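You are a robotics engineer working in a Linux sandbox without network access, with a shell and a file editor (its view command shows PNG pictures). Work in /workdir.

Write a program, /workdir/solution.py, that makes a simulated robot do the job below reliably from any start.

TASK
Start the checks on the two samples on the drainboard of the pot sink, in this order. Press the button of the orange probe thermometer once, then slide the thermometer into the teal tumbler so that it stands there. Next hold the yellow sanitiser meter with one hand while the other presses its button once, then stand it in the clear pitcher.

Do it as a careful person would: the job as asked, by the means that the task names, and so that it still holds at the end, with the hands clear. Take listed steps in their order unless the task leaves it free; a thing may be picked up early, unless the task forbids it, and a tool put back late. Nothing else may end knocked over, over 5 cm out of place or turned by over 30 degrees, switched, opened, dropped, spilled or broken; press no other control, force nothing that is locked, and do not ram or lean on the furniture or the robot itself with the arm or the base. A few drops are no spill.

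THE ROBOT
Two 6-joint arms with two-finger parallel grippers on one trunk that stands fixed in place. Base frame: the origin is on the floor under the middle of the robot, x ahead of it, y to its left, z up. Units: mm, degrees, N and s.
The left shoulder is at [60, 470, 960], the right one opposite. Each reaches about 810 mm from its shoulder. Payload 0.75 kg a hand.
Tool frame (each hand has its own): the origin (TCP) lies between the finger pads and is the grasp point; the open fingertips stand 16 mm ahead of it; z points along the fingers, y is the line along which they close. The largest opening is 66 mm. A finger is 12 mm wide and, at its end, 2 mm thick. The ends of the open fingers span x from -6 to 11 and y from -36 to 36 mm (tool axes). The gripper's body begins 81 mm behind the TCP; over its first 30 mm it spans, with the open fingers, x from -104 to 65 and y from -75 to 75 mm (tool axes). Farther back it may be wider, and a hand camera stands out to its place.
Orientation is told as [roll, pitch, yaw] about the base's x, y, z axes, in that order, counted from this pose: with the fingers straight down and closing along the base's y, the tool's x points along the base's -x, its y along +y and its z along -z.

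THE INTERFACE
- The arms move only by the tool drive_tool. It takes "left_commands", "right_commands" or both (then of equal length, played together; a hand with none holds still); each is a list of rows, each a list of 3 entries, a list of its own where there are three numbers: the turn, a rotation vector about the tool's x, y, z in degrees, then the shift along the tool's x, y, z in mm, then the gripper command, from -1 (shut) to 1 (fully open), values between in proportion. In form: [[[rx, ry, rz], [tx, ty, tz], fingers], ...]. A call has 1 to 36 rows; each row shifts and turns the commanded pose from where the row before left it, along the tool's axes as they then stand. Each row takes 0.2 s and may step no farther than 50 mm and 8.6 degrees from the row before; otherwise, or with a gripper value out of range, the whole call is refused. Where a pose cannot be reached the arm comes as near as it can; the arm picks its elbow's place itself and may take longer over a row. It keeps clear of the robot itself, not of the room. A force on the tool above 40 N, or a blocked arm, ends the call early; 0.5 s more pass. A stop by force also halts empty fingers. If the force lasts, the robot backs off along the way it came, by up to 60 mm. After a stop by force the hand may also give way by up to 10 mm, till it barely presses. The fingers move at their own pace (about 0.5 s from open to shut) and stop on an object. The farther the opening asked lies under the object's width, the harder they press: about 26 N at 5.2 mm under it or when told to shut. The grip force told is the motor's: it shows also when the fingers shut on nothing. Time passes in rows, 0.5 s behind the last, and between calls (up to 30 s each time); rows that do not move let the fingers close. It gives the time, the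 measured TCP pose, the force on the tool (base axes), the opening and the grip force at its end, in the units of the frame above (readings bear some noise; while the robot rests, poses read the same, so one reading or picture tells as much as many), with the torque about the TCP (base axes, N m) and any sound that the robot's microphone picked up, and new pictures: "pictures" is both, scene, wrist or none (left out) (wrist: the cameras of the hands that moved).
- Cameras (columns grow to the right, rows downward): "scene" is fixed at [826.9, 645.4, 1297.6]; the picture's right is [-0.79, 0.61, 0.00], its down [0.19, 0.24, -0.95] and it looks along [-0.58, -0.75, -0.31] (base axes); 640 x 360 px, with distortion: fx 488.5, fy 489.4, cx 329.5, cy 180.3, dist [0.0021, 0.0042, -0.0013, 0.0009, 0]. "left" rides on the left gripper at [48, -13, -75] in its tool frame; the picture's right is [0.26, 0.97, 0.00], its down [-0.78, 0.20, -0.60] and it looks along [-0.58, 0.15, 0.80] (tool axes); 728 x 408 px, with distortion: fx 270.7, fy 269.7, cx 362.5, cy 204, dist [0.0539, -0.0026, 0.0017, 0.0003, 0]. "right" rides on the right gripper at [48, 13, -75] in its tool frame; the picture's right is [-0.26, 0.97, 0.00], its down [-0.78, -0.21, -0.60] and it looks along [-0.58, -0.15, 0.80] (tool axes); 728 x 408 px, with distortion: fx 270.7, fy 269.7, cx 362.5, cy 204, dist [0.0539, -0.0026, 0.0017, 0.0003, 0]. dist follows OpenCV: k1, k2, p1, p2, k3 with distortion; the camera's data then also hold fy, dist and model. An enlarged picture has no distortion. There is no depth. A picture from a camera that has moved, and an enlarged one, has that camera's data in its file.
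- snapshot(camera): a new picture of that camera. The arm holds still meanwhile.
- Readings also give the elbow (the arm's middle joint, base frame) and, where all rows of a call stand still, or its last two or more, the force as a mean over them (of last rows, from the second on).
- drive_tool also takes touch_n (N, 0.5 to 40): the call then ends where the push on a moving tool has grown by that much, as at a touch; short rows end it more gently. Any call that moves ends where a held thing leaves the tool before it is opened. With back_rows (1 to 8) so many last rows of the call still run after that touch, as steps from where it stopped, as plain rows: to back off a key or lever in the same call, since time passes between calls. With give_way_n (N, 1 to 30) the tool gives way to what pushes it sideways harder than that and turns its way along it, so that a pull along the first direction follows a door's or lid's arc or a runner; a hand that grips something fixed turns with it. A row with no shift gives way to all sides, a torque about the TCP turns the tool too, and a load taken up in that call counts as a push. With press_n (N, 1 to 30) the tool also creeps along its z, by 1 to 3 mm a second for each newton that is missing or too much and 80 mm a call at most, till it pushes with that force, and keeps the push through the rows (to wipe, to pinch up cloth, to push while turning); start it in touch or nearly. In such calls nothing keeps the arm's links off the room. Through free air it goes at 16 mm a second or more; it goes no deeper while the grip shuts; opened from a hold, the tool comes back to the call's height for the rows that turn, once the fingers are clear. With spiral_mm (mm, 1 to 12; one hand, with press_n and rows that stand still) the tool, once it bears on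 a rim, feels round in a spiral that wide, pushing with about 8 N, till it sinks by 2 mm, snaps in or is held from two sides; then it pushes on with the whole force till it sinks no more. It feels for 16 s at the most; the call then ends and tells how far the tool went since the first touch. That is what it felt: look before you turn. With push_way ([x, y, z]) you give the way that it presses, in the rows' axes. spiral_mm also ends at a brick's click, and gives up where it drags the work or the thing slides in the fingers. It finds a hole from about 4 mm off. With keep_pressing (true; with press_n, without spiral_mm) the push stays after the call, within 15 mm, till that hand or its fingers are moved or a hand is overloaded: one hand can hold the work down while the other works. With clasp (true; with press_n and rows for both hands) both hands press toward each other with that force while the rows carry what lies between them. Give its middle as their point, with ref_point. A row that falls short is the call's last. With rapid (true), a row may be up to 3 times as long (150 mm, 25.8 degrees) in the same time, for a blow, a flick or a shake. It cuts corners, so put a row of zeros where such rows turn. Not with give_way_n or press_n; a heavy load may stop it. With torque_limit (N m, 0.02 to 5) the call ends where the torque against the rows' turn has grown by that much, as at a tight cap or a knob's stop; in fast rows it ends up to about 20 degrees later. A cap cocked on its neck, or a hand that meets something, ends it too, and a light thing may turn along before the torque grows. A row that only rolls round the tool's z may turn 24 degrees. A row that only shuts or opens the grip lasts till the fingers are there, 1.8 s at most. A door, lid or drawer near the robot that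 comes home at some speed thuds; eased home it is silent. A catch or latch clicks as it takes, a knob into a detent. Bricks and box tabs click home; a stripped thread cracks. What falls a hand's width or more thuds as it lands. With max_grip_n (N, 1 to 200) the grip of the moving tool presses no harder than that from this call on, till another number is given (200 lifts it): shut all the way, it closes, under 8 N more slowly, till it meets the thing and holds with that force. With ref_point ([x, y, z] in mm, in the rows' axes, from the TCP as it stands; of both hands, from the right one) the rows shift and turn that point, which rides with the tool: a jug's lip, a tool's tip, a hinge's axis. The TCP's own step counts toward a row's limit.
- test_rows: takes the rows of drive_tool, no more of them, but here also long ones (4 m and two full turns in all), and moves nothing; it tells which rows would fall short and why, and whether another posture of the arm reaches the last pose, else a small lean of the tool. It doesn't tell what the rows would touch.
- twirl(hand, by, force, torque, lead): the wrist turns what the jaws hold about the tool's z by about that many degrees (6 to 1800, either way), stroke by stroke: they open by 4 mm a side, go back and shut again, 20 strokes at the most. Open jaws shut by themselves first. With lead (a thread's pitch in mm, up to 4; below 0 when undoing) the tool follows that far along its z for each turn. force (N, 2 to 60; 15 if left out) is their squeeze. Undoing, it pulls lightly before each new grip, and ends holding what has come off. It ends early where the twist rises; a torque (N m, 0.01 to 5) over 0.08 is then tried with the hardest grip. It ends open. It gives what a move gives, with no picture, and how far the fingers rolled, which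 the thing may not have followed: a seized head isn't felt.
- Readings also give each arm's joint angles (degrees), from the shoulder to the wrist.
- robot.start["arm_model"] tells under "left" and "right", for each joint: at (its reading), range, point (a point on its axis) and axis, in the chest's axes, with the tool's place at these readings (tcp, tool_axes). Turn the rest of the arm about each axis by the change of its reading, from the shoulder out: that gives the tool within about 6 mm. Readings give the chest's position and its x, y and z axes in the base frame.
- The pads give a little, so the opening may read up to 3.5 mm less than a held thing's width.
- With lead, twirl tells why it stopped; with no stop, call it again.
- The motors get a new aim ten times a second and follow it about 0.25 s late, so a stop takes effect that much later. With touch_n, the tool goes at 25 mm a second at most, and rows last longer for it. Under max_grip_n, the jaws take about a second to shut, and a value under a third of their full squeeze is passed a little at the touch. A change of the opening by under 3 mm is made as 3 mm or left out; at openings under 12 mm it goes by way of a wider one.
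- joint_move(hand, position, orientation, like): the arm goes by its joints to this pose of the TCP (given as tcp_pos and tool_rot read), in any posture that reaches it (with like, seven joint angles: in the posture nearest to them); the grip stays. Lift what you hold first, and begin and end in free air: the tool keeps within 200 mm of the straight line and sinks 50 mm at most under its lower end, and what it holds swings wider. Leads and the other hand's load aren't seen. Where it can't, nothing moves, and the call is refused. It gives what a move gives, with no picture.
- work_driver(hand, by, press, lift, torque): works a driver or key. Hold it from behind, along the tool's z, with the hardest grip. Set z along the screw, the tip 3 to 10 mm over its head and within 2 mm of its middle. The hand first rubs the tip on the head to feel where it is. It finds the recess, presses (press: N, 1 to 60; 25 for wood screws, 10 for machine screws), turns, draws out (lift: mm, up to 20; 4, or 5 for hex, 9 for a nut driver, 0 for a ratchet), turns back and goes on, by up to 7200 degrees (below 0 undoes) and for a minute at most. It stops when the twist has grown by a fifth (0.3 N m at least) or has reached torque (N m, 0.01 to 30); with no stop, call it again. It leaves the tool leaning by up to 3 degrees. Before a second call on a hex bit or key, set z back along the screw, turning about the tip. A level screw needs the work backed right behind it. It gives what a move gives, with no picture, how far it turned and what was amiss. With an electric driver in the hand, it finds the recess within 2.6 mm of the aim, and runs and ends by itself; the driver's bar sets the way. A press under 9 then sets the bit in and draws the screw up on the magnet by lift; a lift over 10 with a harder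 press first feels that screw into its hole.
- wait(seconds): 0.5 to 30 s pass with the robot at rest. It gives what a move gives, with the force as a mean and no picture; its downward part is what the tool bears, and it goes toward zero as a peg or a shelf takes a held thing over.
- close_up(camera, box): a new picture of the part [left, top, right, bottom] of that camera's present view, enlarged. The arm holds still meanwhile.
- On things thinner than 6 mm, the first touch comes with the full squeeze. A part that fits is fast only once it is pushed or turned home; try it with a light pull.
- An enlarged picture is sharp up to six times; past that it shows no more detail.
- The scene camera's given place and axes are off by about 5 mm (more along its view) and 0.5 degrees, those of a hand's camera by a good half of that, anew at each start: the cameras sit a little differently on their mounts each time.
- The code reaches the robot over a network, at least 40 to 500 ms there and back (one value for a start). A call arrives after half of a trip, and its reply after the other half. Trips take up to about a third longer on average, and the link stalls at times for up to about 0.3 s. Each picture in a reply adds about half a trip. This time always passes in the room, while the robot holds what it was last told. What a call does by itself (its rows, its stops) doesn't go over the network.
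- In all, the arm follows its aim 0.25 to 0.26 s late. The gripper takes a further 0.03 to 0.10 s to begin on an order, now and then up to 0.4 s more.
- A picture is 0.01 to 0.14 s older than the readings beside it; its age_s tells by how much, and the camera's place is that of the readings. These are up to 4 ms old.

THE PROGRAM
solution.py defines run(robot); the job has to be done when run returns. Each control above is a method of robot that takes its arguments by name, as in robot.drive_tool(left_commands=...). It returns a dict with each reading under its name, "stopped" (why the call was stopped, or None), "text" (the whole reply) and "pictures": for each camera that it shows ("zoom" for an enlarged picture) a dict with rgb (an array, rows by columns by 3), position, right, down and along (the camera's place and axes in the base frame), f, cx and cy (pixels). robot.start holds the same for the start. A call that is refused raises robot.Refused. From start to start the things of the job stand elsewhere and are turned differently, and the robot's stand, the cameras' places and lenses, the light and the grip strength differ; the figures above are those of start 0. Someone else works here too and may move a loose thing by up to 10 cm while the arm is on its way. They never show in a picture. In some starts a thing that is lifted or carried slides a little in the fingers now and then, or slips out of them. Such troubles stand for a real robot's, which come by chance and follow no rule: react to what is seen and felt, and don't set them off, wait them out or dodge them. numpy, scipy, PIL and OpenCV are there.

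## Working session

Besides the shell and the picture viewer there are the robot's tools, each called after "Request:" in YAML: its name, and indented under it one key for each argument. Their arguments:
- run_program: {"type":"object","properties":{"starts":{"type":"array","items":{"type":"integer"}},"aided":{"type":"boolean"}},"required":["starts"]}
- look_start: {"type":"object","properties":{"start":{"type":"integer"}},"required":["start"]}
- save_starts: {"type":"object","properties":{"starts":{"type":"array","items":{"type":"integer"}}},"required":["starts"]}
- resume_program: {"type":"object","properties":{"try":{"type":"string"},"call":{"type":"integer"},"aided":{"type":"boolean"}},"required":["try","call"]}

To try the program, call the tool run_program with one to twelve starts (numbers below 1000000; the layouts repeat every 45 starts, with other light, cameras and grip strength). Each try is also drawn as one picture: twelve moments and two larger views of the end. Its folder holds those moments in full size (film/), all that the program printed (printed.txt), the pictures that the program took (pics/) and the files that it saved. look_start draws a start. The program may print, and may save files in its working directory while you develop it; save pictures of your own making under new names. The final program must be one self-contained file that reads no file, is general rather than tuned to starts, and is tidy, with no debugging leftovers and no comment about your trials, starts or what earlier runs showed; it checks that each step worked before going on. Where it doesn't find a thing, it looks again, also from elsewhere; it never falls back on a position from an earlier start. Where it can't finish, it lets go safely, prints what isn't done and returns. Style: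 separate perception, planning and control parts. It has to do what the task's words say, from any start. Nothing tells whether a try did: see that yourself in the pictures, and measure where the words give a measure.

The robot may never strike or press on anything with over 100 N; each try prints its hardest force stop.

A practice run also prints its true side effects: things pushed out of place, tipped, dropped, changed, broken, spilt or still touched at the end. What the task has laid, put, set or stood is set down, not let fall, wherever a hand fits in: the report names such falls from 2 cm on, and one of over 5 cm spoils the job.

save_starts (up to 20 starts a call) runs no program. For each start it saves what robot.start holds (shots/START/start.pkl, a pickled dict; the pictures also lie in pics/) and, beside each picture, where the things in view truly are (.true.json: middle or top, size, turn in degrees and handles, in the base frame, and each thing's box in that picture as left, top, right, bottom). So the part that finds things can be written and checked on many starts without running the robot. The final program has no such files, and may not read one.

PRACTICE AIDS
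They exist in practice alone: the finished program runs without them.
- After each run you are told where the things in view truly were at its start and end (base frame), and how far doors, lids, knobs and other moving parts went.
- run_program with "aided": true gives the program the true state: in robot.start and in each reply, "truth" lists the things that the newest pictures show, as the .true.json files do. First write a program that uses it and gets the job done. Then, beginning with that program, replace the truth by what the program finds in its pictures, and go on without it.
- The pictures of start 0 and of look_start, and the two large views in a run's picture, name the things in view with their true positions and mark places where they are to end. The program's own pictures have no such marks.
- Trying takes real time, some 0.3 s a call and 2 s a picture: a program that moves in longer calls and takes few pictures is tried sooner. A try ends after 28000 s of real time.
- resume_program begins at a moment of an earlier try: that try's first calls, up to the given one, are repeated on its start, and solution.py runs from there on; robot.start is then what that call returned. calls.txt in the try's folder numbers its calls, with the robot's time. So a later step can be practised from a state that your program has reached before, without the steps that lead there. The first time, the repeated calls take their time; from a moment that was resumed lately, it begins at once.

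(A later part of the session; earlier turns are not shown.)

```bash
cd /workdir/dev; cat src/e_ctl.py src/f_job.py
```

```text
# ======================================================================================
# Control
# ======================================================================================

class Arms:
    """Moves the arms along joint paths. Their joints are soft: each sags a little and trails its
    aim by a dead band, which is taken up whenever the joint changes its direction."""

    DEAD_BAND = np.array([0.3, 0.8, 0.45, 0.3, 0.3, 0.3])
    SAG = np.array([0, 0.45, 0, 0, 0.2, 0])
    ROWS_PER_CALL = 36

    def __init__(self, robot, world):
        self.robot, self.world = robot, world
        self.aims = {hand: world.readings[hand] - self.SAG for hand in SIDE}
        self.fingers = dict.fromkeys(SIDE, 1.0)
        self.clicks = 0

    def _lag(self, hand):
        return self.aims[hand] + self.SAG - self.world.readings[hand]

    def _drive(self, hand, aims):
        """Send one row for each set of joint angles."""
        for first in range(0, len(aims), self.ROWS_PER_CALL):
            batch = aims[first:first + self.ROWS_PER_CALL]
            poses = tool_pose(hand, np.r_[[self.aims[hand]], batch])
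            steps = [offset(a, b).tolist() for a, b in zip(poses, poses[1:])]
            rows = [[step[3:], step[:3], self.fingers[hand]] for step in steps]
            try:
                reply = self.robot.drive_tool(**{f"{hand}_commands": rows})
            except self.robot.Refused as refusal:
                raise Trouble(f"the {hand} arm refused a move: {refusal}", hand) from refusal
            self.world.note(reply)
            self.aims[hand] = batch[-1]
            self.clicks += "click" in str(reply.get("heard"))
            stop = reply["stopped"] or next((key for key in reply if "out of reach" in key), None)
            if stop:
                self.aims[hand] = self.world.readings[hand] - self.SAG
                raise Trouble(f"the {hand} arm stopped: {stop}", None if "left the tool" in stop else hand)

    def follow(self, hand, path, pace=1.0, eased=False):
        """Pass through these joint angles; at a pace of 1 a row is 25 mm or 5 degrees long."""
        q, aim, lag, aims = self.world.angles(hand), self.aims[hand], self._lag(hand), []
        for goal in path:
            way = np.sign(goal - q) * (abs(goal - q) > 0.1)
            slack = way * (self.DEAD_BAND - way * lag).clip(0, 2.5 * self.DEAD_BAND)
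            poses = tool_pose(hand, np.linspace(q, goal, 11))
            speeds = (length(np.diff(place(poses), axis=0)).max() * 10 / 25, abs(goal - q).max() / 6,
                      max(length(offset(a, b)[3:]) for a, b in zip(poses, poses[1:])) * 10 / 5)
            share = np.linspace(0, 1, int(max(speeds) / pace * (1.4 if eased else 1)) + 2)[1:]
            share -= eased * 0.6 * np.sin(2 * np.pi * share) / (2 * np.pi)
            aims.extend(aim + slack + np.outer(share, goal - q))
            q, aim, lag = goal, aims[-1], lag + slack
        self._drive(hand, np.array(aims))

    def glide(self, hand, *tools, pace=0.5):
        """Move the tool along straight lines through these poses."""
        path, start = [], self.world.tool(hand)
        for tool in tools:
            step = offset(start, tool)
            for share in np.linspace(0, 1, int(max(length(step[:3]) / 20, length(step[3:]) / 6)) + 2)[1:]:
                path.append(self.world.solve(hand, nudge(start, step * share)))
            start = tool
        jumps = abs(np.diff(np.r_[[self.world.angles(hand)], path], axis=0))
        if not (jumps < 35).all():
            raise Trouble(f"the {hand} arm can't follow its line", hand)
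        self.follow(hand, path, pace)

    def miss(self, hand, tool, point=FINGERTIP):
        """How far a point of the tool's frame is from where the pose would have it."""
        return length(place(tool, point) - place(self.world.tool(hand), point))

    def settle(self, hand, tool, within=2.0, point=FINGERTIP):
        """Go to a pose nearby and correct what the joints leave undone."""
        for _ in range(4):
            if self.miss(hand, tool, point) < within and length(offset(self.world.tool(hand), tool)[3:]) < 2:
                return
            self.glide(hand, tool)
        if self.miss(hand, tool, point) > within + 4:
            raise Trouble(f"the {hand} hand does not get to its place", hand)

    def pause(self, hand):
        self._drive(hand, np.array([self.aims[hand]] * 2))

    def open_to(self, hand, opening):
        """Set the fingers; with an opening of zero they shut with their full force."""
        fingers = 2 * min(opening / MAX_OPENING, 1) - 1
        if fingers != self.fingers[hand]:
            self.fingers[hand] = fingers
            self.pause(hand)

    def squeezes(self, hand):
        return self.fingers[hand] == -1 and self.world.openings[hand] > 1.5

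    def push(self, hand, contact, direction):
        """Push a button in small steps until it clicks, and come off it."""
        clicks = self.clicks
        for depth in np.arange(-5, 10, 2.0):
            self.glide(hand, pose(origin=depth * direction) @ contact)
            if self.clicks > clicks:
                break
        self.glide(hand, pose(origin=-(OVER_KEY + 5) * direction) @ contact)


# ======================================================================================
# The job
# ======================================================================================

class Job:
    """Works through the steps. After each of them, and after any trouble, it looks again and
    plans from what it finds."""

    ROUNDS = 30
    BODY_WIDTHS, PROBE_WIDTHS = (18.0, 45.0), (1.5, 16.0)
    DETOUR_COSTS = (2.5, 4.0, 6.0, 9.0)

    def __init__(self, robot):
        self.world = World(robot.start)
        self.eyes, self.arms = Eyes(robot, self.world), Arms(robot, self.world)
        self.planner = Planner(self.world)
        self.surveyed, self.pressed, self.exits = False, set(), {}

    # --- Moving about ---

    def travel(self, hand, tool):
        goal = self.world.solve(hand, tool)
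        if not np.isfinite(goal).all():
            raise Trouble(f"out of the {hand} arm's reach")
        path = plan_travel(self.world, hand, goal)
        self.arms.follow(hand, path, pace=0.7 if self.world.load(hand) else 1.0, eased=True)

    def back_out(self, hand):
        """Leave the way that the hand came in by."""
        way_out = self.exits.pop(hand, [])
        if len(way_out):
            self.arms.glide(hand, *way_out)

    def park(self, hand):
        self.back_out(hand)
        home = lookouts(hand)[0]
        if self.arms.miss(hand, home) > 60:
            self.travel(hand, home)
        self.arms.open_to(hand, MAX_OPENING)

    def clear_hands(self):
        """Take every hand off what it touches, and the empty ones out of the way."""
        world, arms = self.world, self.arms
        for hand in SIDE:
            thing = world.load(hand)
            if thing:
                arms.pause(hand)
            if thing and not between(world.openings[hand], self.BODY_WIDTHS):
                world.drop(thing)
                self.exits[hand] = self.planner.withdrawal(hand)
            if not world.load(hand) and arms.squeezes(hand):
                arms.open_to(hand, world.openings[hand] + 16)
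                self.exits.setdefault(hand, self.planner.withdrawal(hand))
        for hand in sorted(SIDE, key=lambda name: bool(world.load(name))):
            (self.back_out if world.load(hand) else self.park)(hand)

    # --- Looking ---

    def survey(self):
        """Find the things and the board, and with them the errors of both arms."""
        world = self.world
        for hand in SIDE:
            if world.tool(hand)[Z, 3] < 1140:
                self.arms.follow(hand, [world.angles(hand) + RISE])
        self.eyes.look("scene")
        self.clear_hands()
        self.locate()
        for thing in THINGS:
            self.eyes.magnify(thing)
        self.eyes.overlook()
        self.surveyed = True

    def locate(self):
        """Check where the things are; look for missing ones from other places."""
        world = self.world
        self.eyes.look("scene", check_only=True)
        for index, hand in product(range(len(lookouts("left"))), SIDE):
            if world.missing() and not world.load(hand):
                self.travel(hand, lookouts(hand)[index])
                self.eyes.look(hand)
                self.eyes.look("scene", world.missing())
                self.park(hand)
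        if world.missing():
            raise Trouble(f"the {world.missing()[0].name} is nowhere to be seen")

    def watch(self, hand, thing):
        """Look at a thing with the hand that is about to touch it."""
        expected = self.world.pose(thing)
        if thing not in self.eyes.look(hand, [thing]):
            self.world.doubted.add(thing)
            raise Trouble(f"the {hand} hand does not see the {thing.name}", hand)
        step = offset(expected, self.world.pose(thing))
        if length(step[:3]) > 20 or length(step[3:]) > 15:
            raise Trouble(f"the {thing.name} is not where it was")

    def check_hold(self, thing):
        """Make sure that a hand still holds the instrument, and see how."""
        hand = self.world.holders[thing]
        if not between(self.world.openings[hand], self.BODY_WIDTHS):
            raise Trouble(f"the {hand} hand does not hold the {thing.name}")
        self.world.put(thing, self.world.pose(thing), self.world.HELD_SPREAD, hand)
        if thing not in self.eyes.look(hand, [thing]):
            raise Trouble(f"the {thing.name} is not seen in the {hand} hand")

    def stands_in(self, thing, vessel):
        world = self.world
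        if thing not in world.standing or {thing, vessel} & set(world.missing()):
            return False
        T = inverse(world.pose(vessel)) @ world.pose(thing)
        tip = place(T, (thing.tip_x, 0, 0))
        return T[Z, X] > 0.75 and length(tip[:2]) < vessel.radius + 10 and tip[Z] < 30

    # --- Handling ---

    def come_to(self, thing, contacts):
        """Bring a hand to just short of its contact, steering by its own camera."""
        world, arms = self.world, self.arms
        _, hand, way = self.planner.choose(thing, contacts)
        if hand is None:
            raise Trouble(f"no hand gets at the {thing.name}")
        if not world.load(OTHER[hand]):
            self.park(OTHER[hand])
        arms.open_to(hand, contacts.opening)
        self.travel(hand, world.pose(thing) @ way[OFF])
        self.watch(hand, thing)
        arms.settle(hand, world.pose(thing) @ way[OFF], within=8)
        self.exits[hand] = [world.pose(thing) @ way[OFF]]
        arms.settle(hand, world.pose(thing) @ way[NEAR], within=4)
        self.watch(hand, thing)
        self.exits[hand] = world.pose(thing) @ way[[NEAR, OFF]]
        return hand, way

    def grip(self, thing, contacts, widths):
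        world, arms = self.world, self.arms
        hand, way = self.come_to(thing, contacts)
        arms.settle(hand, world.pose(thing) @ way[NEAR], within=3)
        arms.settle(hand, world.pose(thing) @ way[AT], within=2.5)
        arms.open_to(hand, 0)
        if not between(world.openings[hand], widths):
            raise Trouble(f"the {hand} hand's grip on the {thing.name} is bad", hand)
        return hand, way

    def pick_up(self, thing, picks):
        world = self.world
        hand, way = self.grip(thing, picks, self.BODY_WIDTHS)
        self.exits[hand] = [world.pose(thing) @ way[RAISED]]
        world.put(thing, world.pose(thing), world.HELD_SPREAD, hand)
        self.back_out(hand)
        self.check_hold(thing)

    def release(self, hand, thing, T, opening):
        """Let go of an instrument that rests on the board at T, and see where it lies."""
        self.exits[hand] = ways_to(self.world.tool(hand))[[NEAR, OFF]]
        self.arms.open_to(hand, opening)
        self.world.put_on_board(thing, T, self.world.LAID_SPREAD)
        self.back_out(hand)
        self.eyes.look(hand, [thing])

    def drag(self, thing, pinches, picks):
        """Draw an instrument by its probe to where it is easier to pick up."""
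        hand, way = self.grip(thing, pinches, self.PROBE_WIDTHS)
        path = self.planner.dragging(thing, hand, way[AT], picks)
        del self.exits[hand]
        self.arms.glide(hand, *(path @ way[AT]))
        self.release(hand, thing, path[-1], pinches.opening)

    def lay_down(self, thing, picks):
        """Lay a held instrument down where it is easy to pick up."""
        world, hand = self.world, self.world.holders[thing]
        self.check_hold(thing)
        T = self.planner.laying(thing, picks)
        self.travel(hand, shift(z=LIFT) @ T @ world.grasp(thing))
        self.check_hold(thing)
        self.eyes.look("scene", check_only=True)
        tool = shift(z=1.5) @ T @ world.grasp(thing)
        if not np.isfinite(Space(world, hand).costs(tool[None, None], GRASP_OPENING, load_balls(thing, world.grasp(thing)))):
            raise Trouble(f"the place for the {thing.name} is no longer free")
        self.exits[hand] = [shift(z=LIFT) @ tool]
        self.arms.settle(hand, shift(z=8) @ tool, within=5)
        self.arms.settle(hand, tool, within=5)
        self.release(hand, thing, T, GRASP_OPENING)

    def take(self, thing, outlook):
        """Get an instrument into a hand so that the next step, whose cost outlook tells, is easy.
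        It may go by other places on the board, but each such detour counts for more."""
        world, planner = self.world, self.planner
        prospects = planner.prospects(thing, outlook)
        for detour in self.DETOUR_COSTS:
            other_way = detour + planner.least(prospects)
            if not world.holders[thing]:
                picks, by_probe = planner.picks(thing, prospects, other_way), pinches(thing, world.pose(thing))
                if planner.choose(thing, by_probe)[0] + other_way + 1 < planner.choose(thing, picks)[0]:
                    self.drag(thing, by_probe, picks)
                    continue
                self.pick_up(thing, picks)
            if outlook(world.holders[thing], world.grasp(thing)) <= other_way + 0.5:
                return
            self.lay_down(thing, planner.picks(thing, prospects))
        raise Trouble(f"no grasp on the {thing.name} suits")

    # --- The steps ---

    def press(self, thing):
        """Press the button. The meter is held for it, and so is a thermometer whose button no
        hand gets at."""
        world, planner, arms = self.world, self.planner, self.arms
        contacts = planner.PRESSES
        if thing is METER or world.holders[thing] or planner.choose(thing, contacts)[1] is None:
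            self.take(thing, planner.holding_cost)
            holder = world.holders[thing]
            self.park(OTHER[holder])
            self.travel(holder, planner.meeting(thing))
            self.check_hold(thing)
            contacts = planner.presses_beside(holder, world.grasp(thing))
        hand, way = self.come_to(thing, contacts)
        T, clicks = world.pose(thing), arms.clicks
        try:
            arms.settle(hand, T @ way[RAISED])
            arms.push(hand, T @ way[AT], -T[:3, Z])
            self.back_out(hand)
        finally:
            if arms.clicks > clicks:
                self.pressed.add(thing)
        if thing not in self.pressed:
            raise Trouble(f"the {thing.name}'s button did not click")

    def stand(self, thing, vessel):
        """Stand an instrument in its vessel."""
        world, arms = self.world, self.arms
        self.take(thing, lambda hand, grasp: self.planner.insertion(thing, vessel, hand, grasp)[0])
        hand = world.holders[thing]
        self.park(OTHER[hand])
        poses = self.planner.insertion(thing, vessel, hand, world.grasp(thing))[1]

        def tool(index):
            return world.pose(vessel) @ poses[index] @ world.grasp(thing)

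        def tip():
            return place(inverse(world.grasp(thing)), (thing.tip_x, 0, 0))

        def aim_miss(index):
            """Look at the instrument and the vessel; how far is the tip from its place?"""
            self.check_hold(thing)
            seen = self.eyes.look("scene", [vessel, thing]) | self.eyes.look(hand, [vessel])
            if vessel not in seen and index == 0:
                world.doubted.add(vessel)
                raise Trouble(f"the {vessel.name} is not seen", hand)
            return arms.miss(hand, tool(index), tip())

        self.travel(hand, shift(z=10) @ tool(0))
        for _ in range(4):
            miss = aim_miss(0)
            if miss > 45:
                raise Trouble(f"the {thing.name} is not over the {vessel.name}")
            arms.settle(hand, tool(0), within=4, point=tip())
            if miss < 16:
                break
        self.exits[hand] = [tool(0)]
        arms.glide(hand, tool(1), tool(2))
        self.exits[hand] = [tool(1), tool(0)]
        if aim_miss(2) > vessel.radius:
            raise Trouble(f"the {thing.name} is not in the {vessel.name}")
        self.exits[hand] = [tool(2), tool(1), tool(0)]
        arms.glide(hand, tool(3), tool(4))
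        arms.settle(hand, tool(4), within=4, point=tip())
        self.exits[hand] = [world.tool(hand) @ shift(z=-WITHDRAW)]
        arms.open_to(hand, GRASP_OPENING)
        world.put(thing, world.pose(thing), world.STANDING_SPREAD)
        world.standing.add(thing)
        world.doubted.add(thing)
        self.back_out(hand)
        self.eyes.look(hand, [thing])

    def steps_left(self):
        """What is still to do, in its order: in words, with the instrument, and as a call."""
        steps = []
        for thing, vessel in ((THERMOMETER, TUMBLER), (METER, PITCHER)):
            if thing not in self.pressed:
                steps.append((f"press the {thing.name}'s button", thing, partial(self.press, thing)))
            if not self.stands_in(thing, vessel):
                steps.append((f"stand the {thing.name} in the {vessel.name}", thing, partial(self.stand, thing, vessel)))
        return steps

    def let_go(self, but=None):
        """Lay down whatever the hands hold."""
        for thing in {self.world.load(hand) for hand in SIDE} - {None, but}:
            self.lay_down(thing, self.planner.picks(thing, self.planner.prospects(thing, lambda hand, grasp: 0.0)))
            self.clear_hands()

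    def attempt(self, action):
        """Say whether an action gets through without trouble, and learn from it if not."""
        try:
            action()
        except Trouble as trouble:
            print(f"Trouble: {trouble}")
            if trouble.blamed:
                self.planner.shun(trouble.blamed)
            return False
        return True

    def next_step(self):
        if not self.surveyed:
            self.survey()
        self.clear_hands()
        self.locate()
        self.finished = not self.steps_left()
        for _, thing, step in self.steps_left()[:1]:
            self.let_go(but=thing)
            step()

    def work(self):
        self.finished = False
        for _ in range(self.ROUNDS):
            self.attempt(self.next_step)
            if self.finished:
                return
        for action in (self.clear_hands, self.let_go) * 3:
            self.attempt(action)
        print("Not done:", "; ".join(words for words, _, _ in self.steps_left()))


def run(robot):
    Job(robot).work()
```

```bash
cd /workdir/dev; cat debug.py build.sh rec.py t40.py show.py log.sh
```

```text
# ---- development logging (never part of the final program) ----
import pickle as _pk, time as _tm, traceback as _tb, os as _os
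np.set_printoptions(precision=1, suppress=True, linewidth=200)
_LOG = open("dev.txt", "w"); _REC = []; _TRUE = {}; _ST = {"clock": 0, "n": 0}
def _p(*a): print(f"[{_ST['n']} {_ST['clock']:.0f}]", *a, file=_LOG, flush=True)
def _truth(ts):
    T = {t['name']: t for t in ts}
    for th, n, k in ((THERMOMETER, 'probe thermometer', 57.5), (METER, 'sanitiser meter', 61.5)):
        if n in T and n + ' on key' in T:
            c, key = np.array(T[n]['centre'], float), np.array(T[n + ' on key']['centre'], float)
            _TRUE[th] = ('key', key, c, _ST['n'])
    if 'tumbler' in T: _TRUE[TUMBLER] = ('v', np.array(T['tumbler']['centre'][:2]), 0, _ST['n'])
    if 'pitcher' in T:
        y = T['pitcher']['yaw']; _TRUE[PITCHER] = ('v', place(shift(*T['pitcher']['centre']) @ turn(Z, y), (-32, 0, 0))[:2], y, _ST['n'])
class _Robot:
    def __init__(s, r): s.r = r; s.start = r.start; _truth(r.start.get('truth', []))
    def __getattr__(s, name):
        def call(**kw):
            o = getattr(s.r, name)(**kw); _ST['n'] += 1; _ST['clock'] = o.get('clock', _ST['clock'])
            if o.get('pictures'): _truth(o.get('truth') or []); _ST['pic'] = o['pictures']; _ST['truth'] = o.get('truth')
            if name == 'drive_tool':
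                h = 'left' if 'left_commands' in kw else 'right'; q = np.delete(o[h + '_joint angles'], 2)
                _p('  drive', h[0], len(kw[h + '_commands']), np.array(o[h + '_tcp_pos']), 'q', q.round().astype(int), 'F', round(float(length(np.array(o[h + '_force'])))), 'w', o[h + '_gripper_width'], o.get('heard') or '', o['stopped'] or '', [k for k in o if 'reach' in k] or '')
            return o
        return call
def _wrap(cls, name, show=None):
    f = getattr(cls, name)
    def g(self, *a, **k):
        args = [getattr(x, 'name', x) for x in a if isinstance(x, (str, Instrument, Vessel))]
        if not show: _p(name, *args)
        try: r = f(self, *a, **k)
        except Trouble as e:
            if not getattr(e, 'shown', 0): _p('TROUBLE', e); e.shown = 1
            raise
        if show: show(self, r, *a, **k)
        return r
    setattr(cls, name, g)
for _n in ('survey', 'locate', 'travel', 'park', 'pick_up', 'hand_over', 'press', 'stand', 'insert', 'recover', 'hold_up'): _wrap(Job, _n)
def _desc(G):
    bk = from_behind(G); G = turn(X, 180 * bk) @ G; z = G[:3, 2]; tip = place(G, FINGERTIP)
    return f"tip{tip} b{np.degrees(np.arctan2(-z[0], -z[2])):.0f} s{np.degrees(np.arcsin(G[2, 1])):.0f} w{np.degrees(np.arcsin(G[0, 1])):.0f} {'A' if G[0, 0] > 0 else 'B'}{'k' if bk else ''}"
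_wrap(Planner, 'choose', lambda s, r, *a: _p('  choose', r[1], f'{r[0]:.1f}', _desc(r[2][2]) if r[1] else ''))
_wrap(Arms, 'settle', lambda s, r, h, T, within=2, point=FINGERTIP: _p('  settled', f'{s.miss(h, T, point):.1f}', offset(T, s.world.tool(h))))
_wrap(Arms, 'push', lambda s, r, *a: _p('  pushed', r))
_wrap(Arms, 'glide', lambda *a, **k: 0)
_wrap(Job, 'start_check', lambda s, r, th, v: _p('  RESULT', th.name, r))
_obs = World.observe
def _observe(s, cam, th, si, check_only=False):
    d = offset(s.pose(th), si.pose); r = _obs(s, cam, th, si, check_only); _ST['obs'] += f" (q{si.quality:.2f} d{d.round().astype(int)} {'ok' if r else 'NO'})"; return r
World.observe = _observe
_fnd = Eyes._find
def _find(s, cam, view, aim, th, *a, **k):
    w = s.world; _ST['obs'] = ''; before = _pk.dumps({k: v for k, v in w.__dict__.items() if k not in ('anchors', 'holders', 'standing')} | {'anchors': {t.name: T for t, T in w.anchors.items()}, 'holders': {t.name: T for t, T in w.holders.items()}, 'standing': [t.name for t in w.standing]})
    r = _fnd(s, cam, view, aim, th, *a, **k); e = ''
    _REC.append(dict(n=_ST['n'], cam=cam, aim=aim, thing=th.name, world=before, pic=next(iter(_ST['pic'].values())), truth=_ST['truth'], found=r))
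    if th in _TRUE and th in w.anchors and _TRUE[th][3] == _ST['n']:
        t = _TRUE[th]; T = w.pose(th)
        e = f"err {place(T, (35, 0, 18)) - t[1]} {place(T, (-57.5 if th is THERMOMETER else -61.5, 0, 0)) - t[2]}" if t[0] == 'key' else f"err {place(T)[:2] - t[1]}"
        if th is PITCHER: e += f" yaw {t[2]}"
    if th is PITCHER and r: y = w.handle_yaws(); e += f" handle {HANDLE_YAWS[w.handle_scores.argmax()]} ({w.handle_scores.max():.0f}) n{len(y)}"
    if w.holders.get(th): e += ' held ' + _desc(w.grasp(th))
    _p('  see', cam, th.name, r, _ST['obs'], e); return r
Eyes._find = _find
_DRV = []; _drv = Arms._drive
def _drive(s, hand, aims, *a, **k):
    w = s.world; e = dict(hand=hand, aim0=s.aims[hand].copy(), q0=w.readings[hand].copy(), aims=np.array(aims), load=bool(w.load(hand)), ok=False); _DRV.append(e)
    try: r = _drv(s, hand, aims, *a, **k); e['ok'] = True; return r
    finally: e['q1'] = w.readings[hand].copy(); e['n'] = _ST['n']
Arms._drive = _drive
_run = run
def run(robot):
    t0 = _tm.process_time()
    try: _run(_Robot(robot))
    except Exception: _p(_tb.format_exc()); raise
    finally: _pk.dump(_REC, open('rec.pkl', 'wb')); _pk.dump(_DRV, open('drv.pkl', 'wb')); _p('cpu', round(_tm.process_time() - t0))
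#!/bin/bash
# build.sh [final]
cd /workdir
cat dev/src/[a-f]_*.py > solution.py
[ "$1" = final ] || cat dev/debug.py >> solution.py
[ -n "$2" ] && cat $2 >> solution.py
python3 -m py_compile solution.py && wc -l solution.py
"""helpers: load the current sources as module S, and recorded worlds"""
import glob, pickle, types, sys, numpy as np
np.set_printoptions(precision=1, suppress=True, linewidth=200)
S = types.ModuleType('S'); sys.modules['S'] = S
exec(compile(''.join(open(f).read() for f in sorted(glob.glob('/workdir/dev/src/[a-f]_*.py'))), 'S', 'exec'), S.__dict__)
BY = {t.name: t for t in S.THINGS}
def recs(run): return pickle.load(open(f'/workdir/runs/{run}/rec.pkl', 'rb'))
def world(r):
    d = pickle.loads(r['world']); w = S.World.__new__(S.World)
    d['anchors'] = {BY[k]: v for k, v in d['anchors'].items()}; d['holders'] = {BY[k]: v for k, v in d['holders'].items()}
    d['standing'] = {BY[k] for k in d['standing']}
    w.__dict__.update(d); return w
import json
def start(s): return pickle.load(open(f'/workdir/shots/{s}/start.pkl', 'rb'))
def truth_poses(ts):
    T = {t['name']: t for t in ts}; o = {}
    for th, n, k in ((S.THERMOMETER, 'probe thermometer', 57.5), (S.METER, 'sanitiser meter', 61.5)):
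        if n in T and n + ' on key' in T:
            d = np.subtract(T[n + ' on key']['centre'], T[n]['centre']); o[th] = S.shift(*T[n]['centre']) @ S.turn(2, np.degrees(np.arctan2(d[1], d[0]))) @ S.shift(k)
    if 'tumbler' in T: o[S.TUMBLER] = S.shift(*T['tumbler']['centre'][:2], S.BOARD_Z)
    if 'pitcher' in T: o[S.PITCHER] = S.shift(*T['pitcher']['centre'][:2], S.BOARD_Z) @ S.turn(2, T['pitcher']['yaw']) @ S.shift(-32)
    return o
def start_truth(s):
    o = truth_poses(sum((json.load(open(f'/workdir/shots/{s}/pics/000_{c}.true.json'))['things'] for c in ('scene', 'left', 'right')), []))
    o.setdefault(S.PITCHER, S.shift(380, -130, S.BOARD_Z)); return o
_D = {}
def surveyed(s):
    """world, views by camera, true poses"""
    if not _D: _D.update(pickle.load(open('/workdir/dev/survey.pkl', 'rb')))
    d = _D[s]; w = world(d); vs = {c: S.View(p, w.camera(c)) for c, p in d['pics'].items()}
    vs['zoom'] = S.View(d['zoom'], w.camera('scene') @ d['aim'])
    for c in S.SIDE:
        for h in S.finger_hulls(66): vs[c].hide_hull(S.carry(w.tool(c), h))
    return w, vs, {BY[k]: T for k, T in d['truth'].items()}
"""offline dry run of the whole plan on true layouts"""
from rec import *
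import time
g = S.__dict__; globals().update({k: v for k, v in g.items() if not k.startswith('__') and k not in ('start',)})
BO = pickle.load(open('/workdir/dev/boards.pkl', 'rb'))
def true_world(s):
    w0, vs, TR = surveyed(s); w = World(start(s)); bias = np.mean([place(w0.pose(t)) - place(TR[t]) for t in TR], 0)
    for th in THINGS: w.put_on_board(th, TR[th])
    w.handle_scores = -1. * (abs((HANDLE_YAWS - heading(TR[PITCHER]) + 180) % 360 - 180) > 7)
    w.board = shift(-bias[0], -bias[1]) @ BO[s]; f = np.concatenate([carry(w.pose(t), t.footprint) for t in THINGS]); w.free_depth = max(360, carry(inverse(w.board), f)[:, 0].max() + 60)
    for h in SIDE: w.readings[h] = joint_angles(h, lookouts(h)[0])
    return w
def desc(G):
    r = grasp_roll(G); G = turn(X, -r) @ G; z = G[:3, 2]; tip = place(G, FINGERTIP)
    return f"{tip[0]:.0f}/{np.degrees(np.arctan2(-z[0], -z[2])):.0f}/{np.degrees(np.arcsin(G[2, 1])):.0f}{'A' if G[0, 0] > 0 else 'B'}{int(r) or ''}"
def where(T): return f"({T[0,3]:.0f},{T[1,3]:.0f},{heading(T):.0f})"
class Dry(Job):
    def __init__(s, w): s.world, s.planner, s.out, s.exits = w, Planner(w), [], {}
    def go(s, h, T):
        q = s.world.solve(h, T); p = plan_travel(s.world, h, q); s.out.append(f'~{len(p)}' if len(p) > 1 else ''); s.world.readings[h] = q
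    def park(s, h): s.go(h, lookouts(h)[0]) if abs(s.world.readings[h] - joint_angles(h, lookouts(h)[0])).max() > 1 else 0
    def come(s, th, C, tag):
        c, h, way = s.planner.choose(th, C); w = s.world
        if h is None: raise Trouble('no way ' + tag)
        if not w.load(OTHER[h]): s.park(OTHER[h])
        w.openings[h] = C.opening; s.go(h, w.pose(th) @ way[OFF]); q = w.solve(h, w.pose(th) @ way); w.readings[h] = q[AT]
        s.out.append(f"{tag} {h[0]}{c:.1f} " + (desc(way[AT]) if tag != 'P' else f"t{np.degrees(np.arccos(-way[AT][2, 2])):.0f}") + (f" j{q[:, 2].min():.0f}" if q[:, 2].min() < 52 else '')); return h, way
    def pick_up(s, th, C):
        h, way = s.come(th, C, 'G'); w = s.world; T = w.pose(th); w.openings[h] = 38; w.put(th, T, w.HELD_SPREAD, h); w.readings[h] = w.solve(h, T @ way[RAISED])
    def drag(s, th, C, picks):
        h, way = s.come(th, C, 'DRAG'); w = s.world; p = s.planner.dragging(th, h, way[AT], picks); w.put_on_board(th, p[-1]); w.readings[h] = w.solve(h, p[-1] @ way[OFF]); s.out.append(f'>{where(p[-1])}{s.planner.last_cost:.1f}')
    def lay_down(s, th, picks):
        w = s.world; h = w.holders[th]; T = s.planner.laying(th, picks); G = w.grasp(th); s.go(h, shift(z=LIFT) @ T @ G); w.put_on_board(th, T); w.readings[h] = w.solve(h, ways_to(T @ G)[OFF]); w.openings[h] = 54; s.out.append(f'LAY{where(T)}{s.planner.last_cost:.1f}')
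    def all(s):
        w, P = s.world, s.planner
        for th, v in ((THERMOMETER, TUMBLER), (METER, PITCHER)):
            C = P.PRESSES
            if th is METER or P.choose(th, C)[1] is None:
                s.take(th, P.holding_cost); h = w.holders[th]; s.park(OTHER[h]); s.go(h, P.meeting(th)); C = P.presses_beside(h, w.grasp(th)); s.out.append(f'M{where(w.pose(th))}z{w.pose(th)[2,3]-893:.0f}')
            h, way = s.come(th, C, 'P'); w.readings[h] = w.solve(h, w.pose(th) @ way[OFF]); s.park(h)
            s.take(th, lambda h, G: P.insertion(th, v, h, G)[0]); h = w.holders[th]; s.park(OTHER[h]); c, ps = P.insertion(th, v, h, w.grasp(th)); G = w.grasp(th)
            s.go(h, shift(z=10) @ w.pose(v) @ ps[0] @ G); s.out.append(f'I{c:.1f} |'); w.put(th, w.pose(v) @ ps[-1], w.STANDING_SPREAD); w.standing.add(th)
            w.readings[h] = w.solve(h, w.pose(v) @ ps[-1] @ G @ shift(z=-WITHDRAW)); w.openings[h] = 54; s.park(h)
if __name__ == '__main__':
    for s in map(int, sys.argv[1:]):
        d = Dry(true_world(s)); t0 = time.time()
        try: d.all()
        except Trouble as e: d.out.append('FAIL ' + str(e))
        print(s, *filter(None, d.out), f'{time.time() - t0:.0f}s', flush=True)
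"""show.py RUN N... : recorded pictures with the model's outline (after the fit) -> dev/m.png"""
from rec import *
import cv2
run, ns = sys.argv[1], [int(a) for a in sys.argv[2:]]
R = recs(run); ims = []
for n in ns:
    rs = [r for r in R if r['n'] == n]; r = rs[-1]; i = R.index(r)
    w = world(r); v = S.View(r['pic'], w.camera(r['cam']) @ r['aim']); im = r['pic']['rgb'].copy()
    for th in w.anchors:
        for sh in th.shapes:
            P = S.carry(w.pose(th), sh.points)
            if v.depth(P).min() > 5: cv2.polylines(im, [cv2.convexHull(v.pixels(P).clip(-3000, 3000).astype(np.int32))], True, (0, 255, 0), 1)
    cv2.putText(im, f"{n} {r['cam']} {r['found']}", (5, 20), 0, 0.6, (0, 0, 255), 2)
    ims.append(cv2.resize(im, (728, 408)))
while len(ims) % 2: ims.append(np.zeros_like(ims[0]))
cv2.imwrite('/workdir/dev/m.png', np.vstack([np.hstack(ims[i:i + 2]) for i in range(0, len(ims), 2)])[..., ::-1])
#!/bin/bash
# log.sh RUN FROMCALL TOCALL
awk -v a=$2 -v b=$3 '{n=substr($1,2)+0} n>=a && n<=b' /workdir/runs/$1/dev.txt | grep -v "see scene\|\] park\|\] travel\|\] locate" | cut -c1-${4:-170}
```

```bash
cd /workdir/dev; export OMP_NUM_THREADS=1 OPENBLAS_NUM_THREADS=1; (python3 t40.py $(seq 0 2 34) > /tmp/a.txt 2>&1 &  python3 t40.py $(seq 1 2 33) > /tmp/b.txt 2>&1; wait); sort -n /tmp/a.txt /tmp/b.txt | cut -c1-260
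```

```text
0 P r1.7 t43 j52 G r5.4 -25/20/0A j43 ~3 LAY(360,-107,150)5.7 ~2 G l2.3 -8/30/-8A j45 I0.4 | G r2.5 10/-30/0A M(361,13,120)z55 ~2 P l1.3 t43 ~2 LAY(360,-17,134)3.4 G r2.1 10/10/8A j49 ~2 I0.9 | 9s
1 P l0.2 t15 G l0.3 -8/10/0A ~2 I0.4 | ~2 ~2 G l2.4 10/-30/0A M(409,59,-120)z55 ~2 P r1.3 t43 ~2 LAY(409,54,-104)3.9 ~2 ~2 G r3.0 10/20/-8A j49 ~2 I1.2 | 9s
2 P r1.1 t30 j50 G r2.9 10/-20/-8A j51 ~2 I1.4 | G r3.0 10/-40/0A ~2 M(477,-32,120)z55 ~2 P l0.7 t30 ~2 LAY(357,-88,150)2.6 G r1.0 10/10/0A ~2 I0.8 | 8s
3 P l1.3 t43 DRAG l2.0 -110/-0/38A >(569,226,82)5.0 ~2 G l3.5 44/30/8A ~2 I0.4 | ~2 G l5.8 10/-30/-8B M(453,52,-56)z55 P r2.1 t55 FAIL the left hand finds no place for the meter 8s
4 P l0.8 t30 G l1.8 -8/30/0A j48 ~2 I0.3 | G l2.7 -8/-30/0A M(357,58,-140)z55 P r0.7 t30 LAY(357,23,-104)1.7 ~2 ~2 G r1.4 10/10/0A j47 ~2 I0.9 | 8s
5 P l1.3 t43 DRAG l0.6 -110/-21/15A >(521,151,59)2.1 G l1.2 -8/-0/8A j48 I0.5 | G l2.7 10/-30/0A M(405,115,-99)z55 P r1.3 t43 LAY(407,-0,-104)1.9 ~2 G r1.4 10/20/0A ~2 I1.2 | 8s
6 P l0.2 t15 G l0.2 -8/10/0A ~2 I0.4 | ~2 ~2 G l2.7 10/-30/0A M(356,112,-140)z95 P r1.4 t43 ~2 LAY(356,82,-75)3.5 G l2.9 28/-0/0A ~2 I1.6 | ~2 9s
7 P l0.7 t30 G l1.4 10/40/0A ~2 I0.5 | ~2 G l3.6 44/30/0B j50 M(475,19,80)z55 P r2.2 t43 ~3 LAY(385,-10,180)2.4 ~2 ~2 G r0.9 28/20/0A ~2 I0.3 | 9s
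8 P l0.7 t30 G l3.0 10/-10/-15A j49 ~2 I0.4 | ~2 ~2 G l2.4 10/-30/0A M(356,59,-140)z55 P r1.3 t43 LAY(356,84,-120)2.1 ~2 ~2 G r1.9 10/20/0A j46 ~2 I1.1 | 9s
9 P r0.9 t30 DRAG r0.6 -110/-0/-15A >(499,-222,-55)1.1 G r0.4 -8/-0/0A ~2 I0.7 | ~2 G l3.0 10/-40/0A M(357,-92,-79)z55 P r0.7 t30 LAY(357,-92,-90)1.8 ~2 ~2 G r0.8 10/20/0A ~2 I0.8 | 9s
10 P l0.8 t30 ~2 DRAG r1.5 -135/-22/-27B >(530,90,94)3.6 ~2 G l2.7 -8/20/8A j49 I0.4 | ~2 G l3.9 10/-40/8A M(460,-42,-100)z55 P r0.5 t15 LAY(460,-17,-75)3.3 ~2 ~2 G r2.2 10/20/-8A j50 ~2 I1.3 | 9s
11 P l0.7 t30 G l0.6 -8/30/0A I0.3 | G r3.3 10/-30/8A j52 M(358,12,140)z55 ~2 P l1.3 t43 ~2 LAY(358,-18,150)3.8 G r1.6 10/10/8A ~2 I0.9 | 9s
12 P l1.3 t43 G l3.1 -8/-30/0B LAY(445,69,-75)1.6 G l0.9 10/-10/0A j50 ~2 I0.4 | ~2 G r3.4 10/-30/8A M(415,64,80)z55 P l1.3 t43 FAIL the right hand finds no place for the meter 10s
13 P r2.4 t30 j45 DRAG l0.5 -135/-20/0B >(457,-43,-104)7.0 DRAG l0.7 -110/-21/15B >(480,-7,-119)6.8 ~2 G r7.3 10/20/0A j46 ~2 LAY(357,48,-90)4.5 G l2.0 10/-10/0A ~2 I0.3 | ~2 G l2.7 10/-30/0A j52 M(417,-37,-120)z55 ~2 P r1.4 t43 ~2 LAY(357,-42,-105)1.2 ~2 ~2 G
14 P r1.3 t43 DRAG r1.5 -110/-0/-27B >(429,-11,108)1.7 ~2 G l1.2 -8/20/0A j45 ~2 I0.4 | G r3.1 10/-30/0A M(357,26,80)z55 P l1.3 t43 LAY(357,-84,135)1.7 G r1.0 10/10/0A ~2 I0.8 | 11s
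15 P l0.7 t30 G l1.5 -8/30/8A ~2 I0.3 | ~2 DRAG l0.9 -160/-20/0A >(480,62,-90)2.6 G l2.3 10/-30/0A M(474,113,-98)z55 P r1.6 t43 LAY(416,51,-119)3.3 ~2 G r1.7 28/20/0A ~2 I0.7 | ~2 11s
16 P l0.3 t15 G l0.2 -8/10/0A ~2 I0.3 | DRAG l1.7 -110/-0/-15B >(435,32,-91)2.7 G l2.4 10/-30/0A ~2 M(407,62,-120)z55 P r1.3 t43 LAY(408,2,-104)1.4 ~2 ~2 G r1.2 10/20/0A ~2 I1.1 | 11s
17 P l0.5 t15 G l3.8 -42/-20/0A LAY(506,239,60)0.6 G l0.2 -8/10/0A ~2 I0.4 | ~2 G l2.8 10/-20/0A M(356,59,-120)z55 P r2.1 t55 LAY(356,59,-120)1.1 ~2 ~2 G r1.1 10/20/0A ~2 I0.7 | 9s
18 P l1.3 t43 DRAG l1.2 -110/-0/27A >(540,288,106)1.1 G l0.1 -8/10/0A ~2 I0.3 | ~2 ~2 G l5.3 10/-10/-8A M(405,159,161)z55 ~2 P r5.4 t55 j48 ~2 ~2 LAY(492,341,121)2.9 G l1.8 10/10/0A ~2 I1.2 | ~2 10s
19 P l0.9 t30 DRAG l1.3 -110/22/27A >(501,125,112)2.0 G l0.9 -8/10/8A ~2 I0.2 | ~2 ~2 G l2.5 10/-30/0A M(409,-43,-140)z55 ~2 P r1.3 t43 ~2 LAY(409,37,-90)2.3 ~2 ~2 G r1.9 28/20/-8A ~2 I0.7 | ~2 11s
20 P l0.7 t30 G l3.2 -8/21/15A j47 I0.5 | ~2 G l2.4 10/-30/0A M(409,6,-120)z55 ~2 P r1.3 t43 ~2 LAY(409,1,-90)2.2 ~2 ~2 G r1.9 10/10/-8A j49 ~2 I1.0 | ~2 10s
21 P r0.7 t30 G r3.7 28/30/0A LAY(357,-92,-104)2.6 G r1.2 -8/-0/0A ~2 I1.4 | G r4.6 -8/10/0A LAY(417,-151,-59)2.7 G r2.3 10/-30/0A ~2 M(417,-91,120)z55 P l1.3 t43 LAY(387,-122,136)1.2 G r1.0 28/20/0A ~2 I0.3 | 10s
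22 P l0.7 t30 G l1.1 10/-10/-8A ~2 I0.3 | ~2 ~2 G l3.4 10/-30/-8A M(408,6,-99)z55 P r1.3 t43 LAY(408,1,-89)2.3 ~2 ~2 G r2.2 10/10/-8A j49 ~2 I1.3 | 8s
23 P l2.3 t55 DRAG l2.7 -110/-0/-38A j46 >(461,101,-140)1.7 G l0.9 -8/10/-8A ~2 I0.4 | ~2 G l6.0 28/-31/15A ~2 M(418,120,-101)z55 P r1.7 t43 LAY(418,95,-106)2.8 ~2 G r2.6 28/30/-8A ~2 I0.7 | 9s
24 P r0.7 t15 j50 ~2 G r3.3 -8/20/0A LAY(385,-43,165)1.5 ~2 G l0.9 -8/30/0A ~2 I0.3 | ~2 G l2.5 10/-30/0A M(475,18,-40)z95 P r1.3 t43 ~2 LAY(385,-13,-90)2.2 ~2 ~2 G r0.8 28/20/0A ~2 I0.5 | 9s
25 P l0.5 t15 DRAG l1.0 -135/40/0A >(469,108,126)0.8 G l0.3 -8/10/0A ~2 I0.3 | ~2 ~2 G l3.2 10/-40/0A ~3 M(405,2,-140)z55 P r0.9 t30 ~2 LAY(405,57,-75)6.8 ~2 G l4.9 -8/-10/0B ~3 LAY(405,87,-135)3.2 ~2 G r2.5 10/30/0A j51 ~2 I1.0 | 10s
26 P l0.3 t15 G l0.7 -8/-0/0A j48 ~2 I0.5 | ~2 ~2 G l4.1 10/-20/8A M(458,56,-120)z55 P r1.5 t43 FAIL the left hand finds no place for the meter 8s
27 P r1.3 t43 DRAG l1.0 -110/-40/0B >(477,-197,-74)2.2 G r0.9 -8/-0/0A ~2 I1.1 | G r2.7 10/-20/0A M(357,-145,140)z55 ~2 P l2.2 t55 ~2 LAY(357,-150,136)1.1 G r1.0 10/10/0A ~2 I0.8 | 9s
28 P l0.7 t30 ~2 G l1.6 28/30/0A ~2 I0.4 | G l4.1 28/30/0B M(405,74,140)z95 P r3.0 t55 LAY(435,-11,180)3.2 G r1.8 28/20/0A j48 ~2 I0.8 | 9s
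29 P l0.7 t30 G l3.4 10/-10/-15A j45 ~2 I0.3 | ~2 G r5.0 -8/-10/0A j48 ~2 M(358,-42,140)z55 ~2 P l2.3 t55 ~2 LAY(359,-47,150)2.4 G r1.1 10/10/0A ~2 I0.8 | 10s
30 P r0.7 t30 DRAG l1.0 -135/-21/15B >(421,57,-141)2.3 ~2 G l1.2 10/10/-8A ~2 I0.2 | DRAG r8.9 -110/22/27A j48 >(346,-89,-101)4.5 ~2 G l3.2 10/-30/-8A M(356,-96,-120)z55 ~2 P r1.3 t43 ~2 LAY(356,-76,-90)1.2 ~2 ~2 G r0.9 10/10/0A ~2 I0.9 | 9s
31 P l1.7 t43 DRAG r4.5 -160/-47/-38B >(512,65,120)2.6 G l0.6 10/20/0A I0.3 | G l3.4 -8/-30/0A M(357,56,-119)z55 P r0.8 t30 LAY(356,81,-104)1.9 ~2 G r1.8 28/20/0A ~2 I0.7 | ~2 9s
32 P l0.7 t30 G l3.5 10/21/-15A j44 ~2 I0.3 | ~2 G l2.4 10/-30/0A M(358,56,-120)z55 P r1.3 t43 LAY(358,51,-105)1.5 ~2 ~2 G r1.4 10/20/0A ~2 I1.1 | 9s
33 P l0.9 t30 G l3.9 10/41/15A j47 I0.4 | ~2 G l5.2 10/-10/8A M(357,68,-120)z55 ~2 P r2.6 t55 ~2 LAY(357,43,-105)1.8 ~2 G r0.8 10/20/0A ~2 I0.7 | 8s
34 P l1.2 t30 j48 DRAG l3.0 -110/25/-38B >(580,265,102)1.3 G l0.6 10/20/0A ~2 I0.3 | ~2 ~2 G l2.4 10/-30/0A ~2 M(356,56,-139)z55 P r1.3 t43 LAY(357,21,-104)1.6 ~2 ~2 G r1.4 10/10/0A j48 ~2 I0.9 | 8s
```

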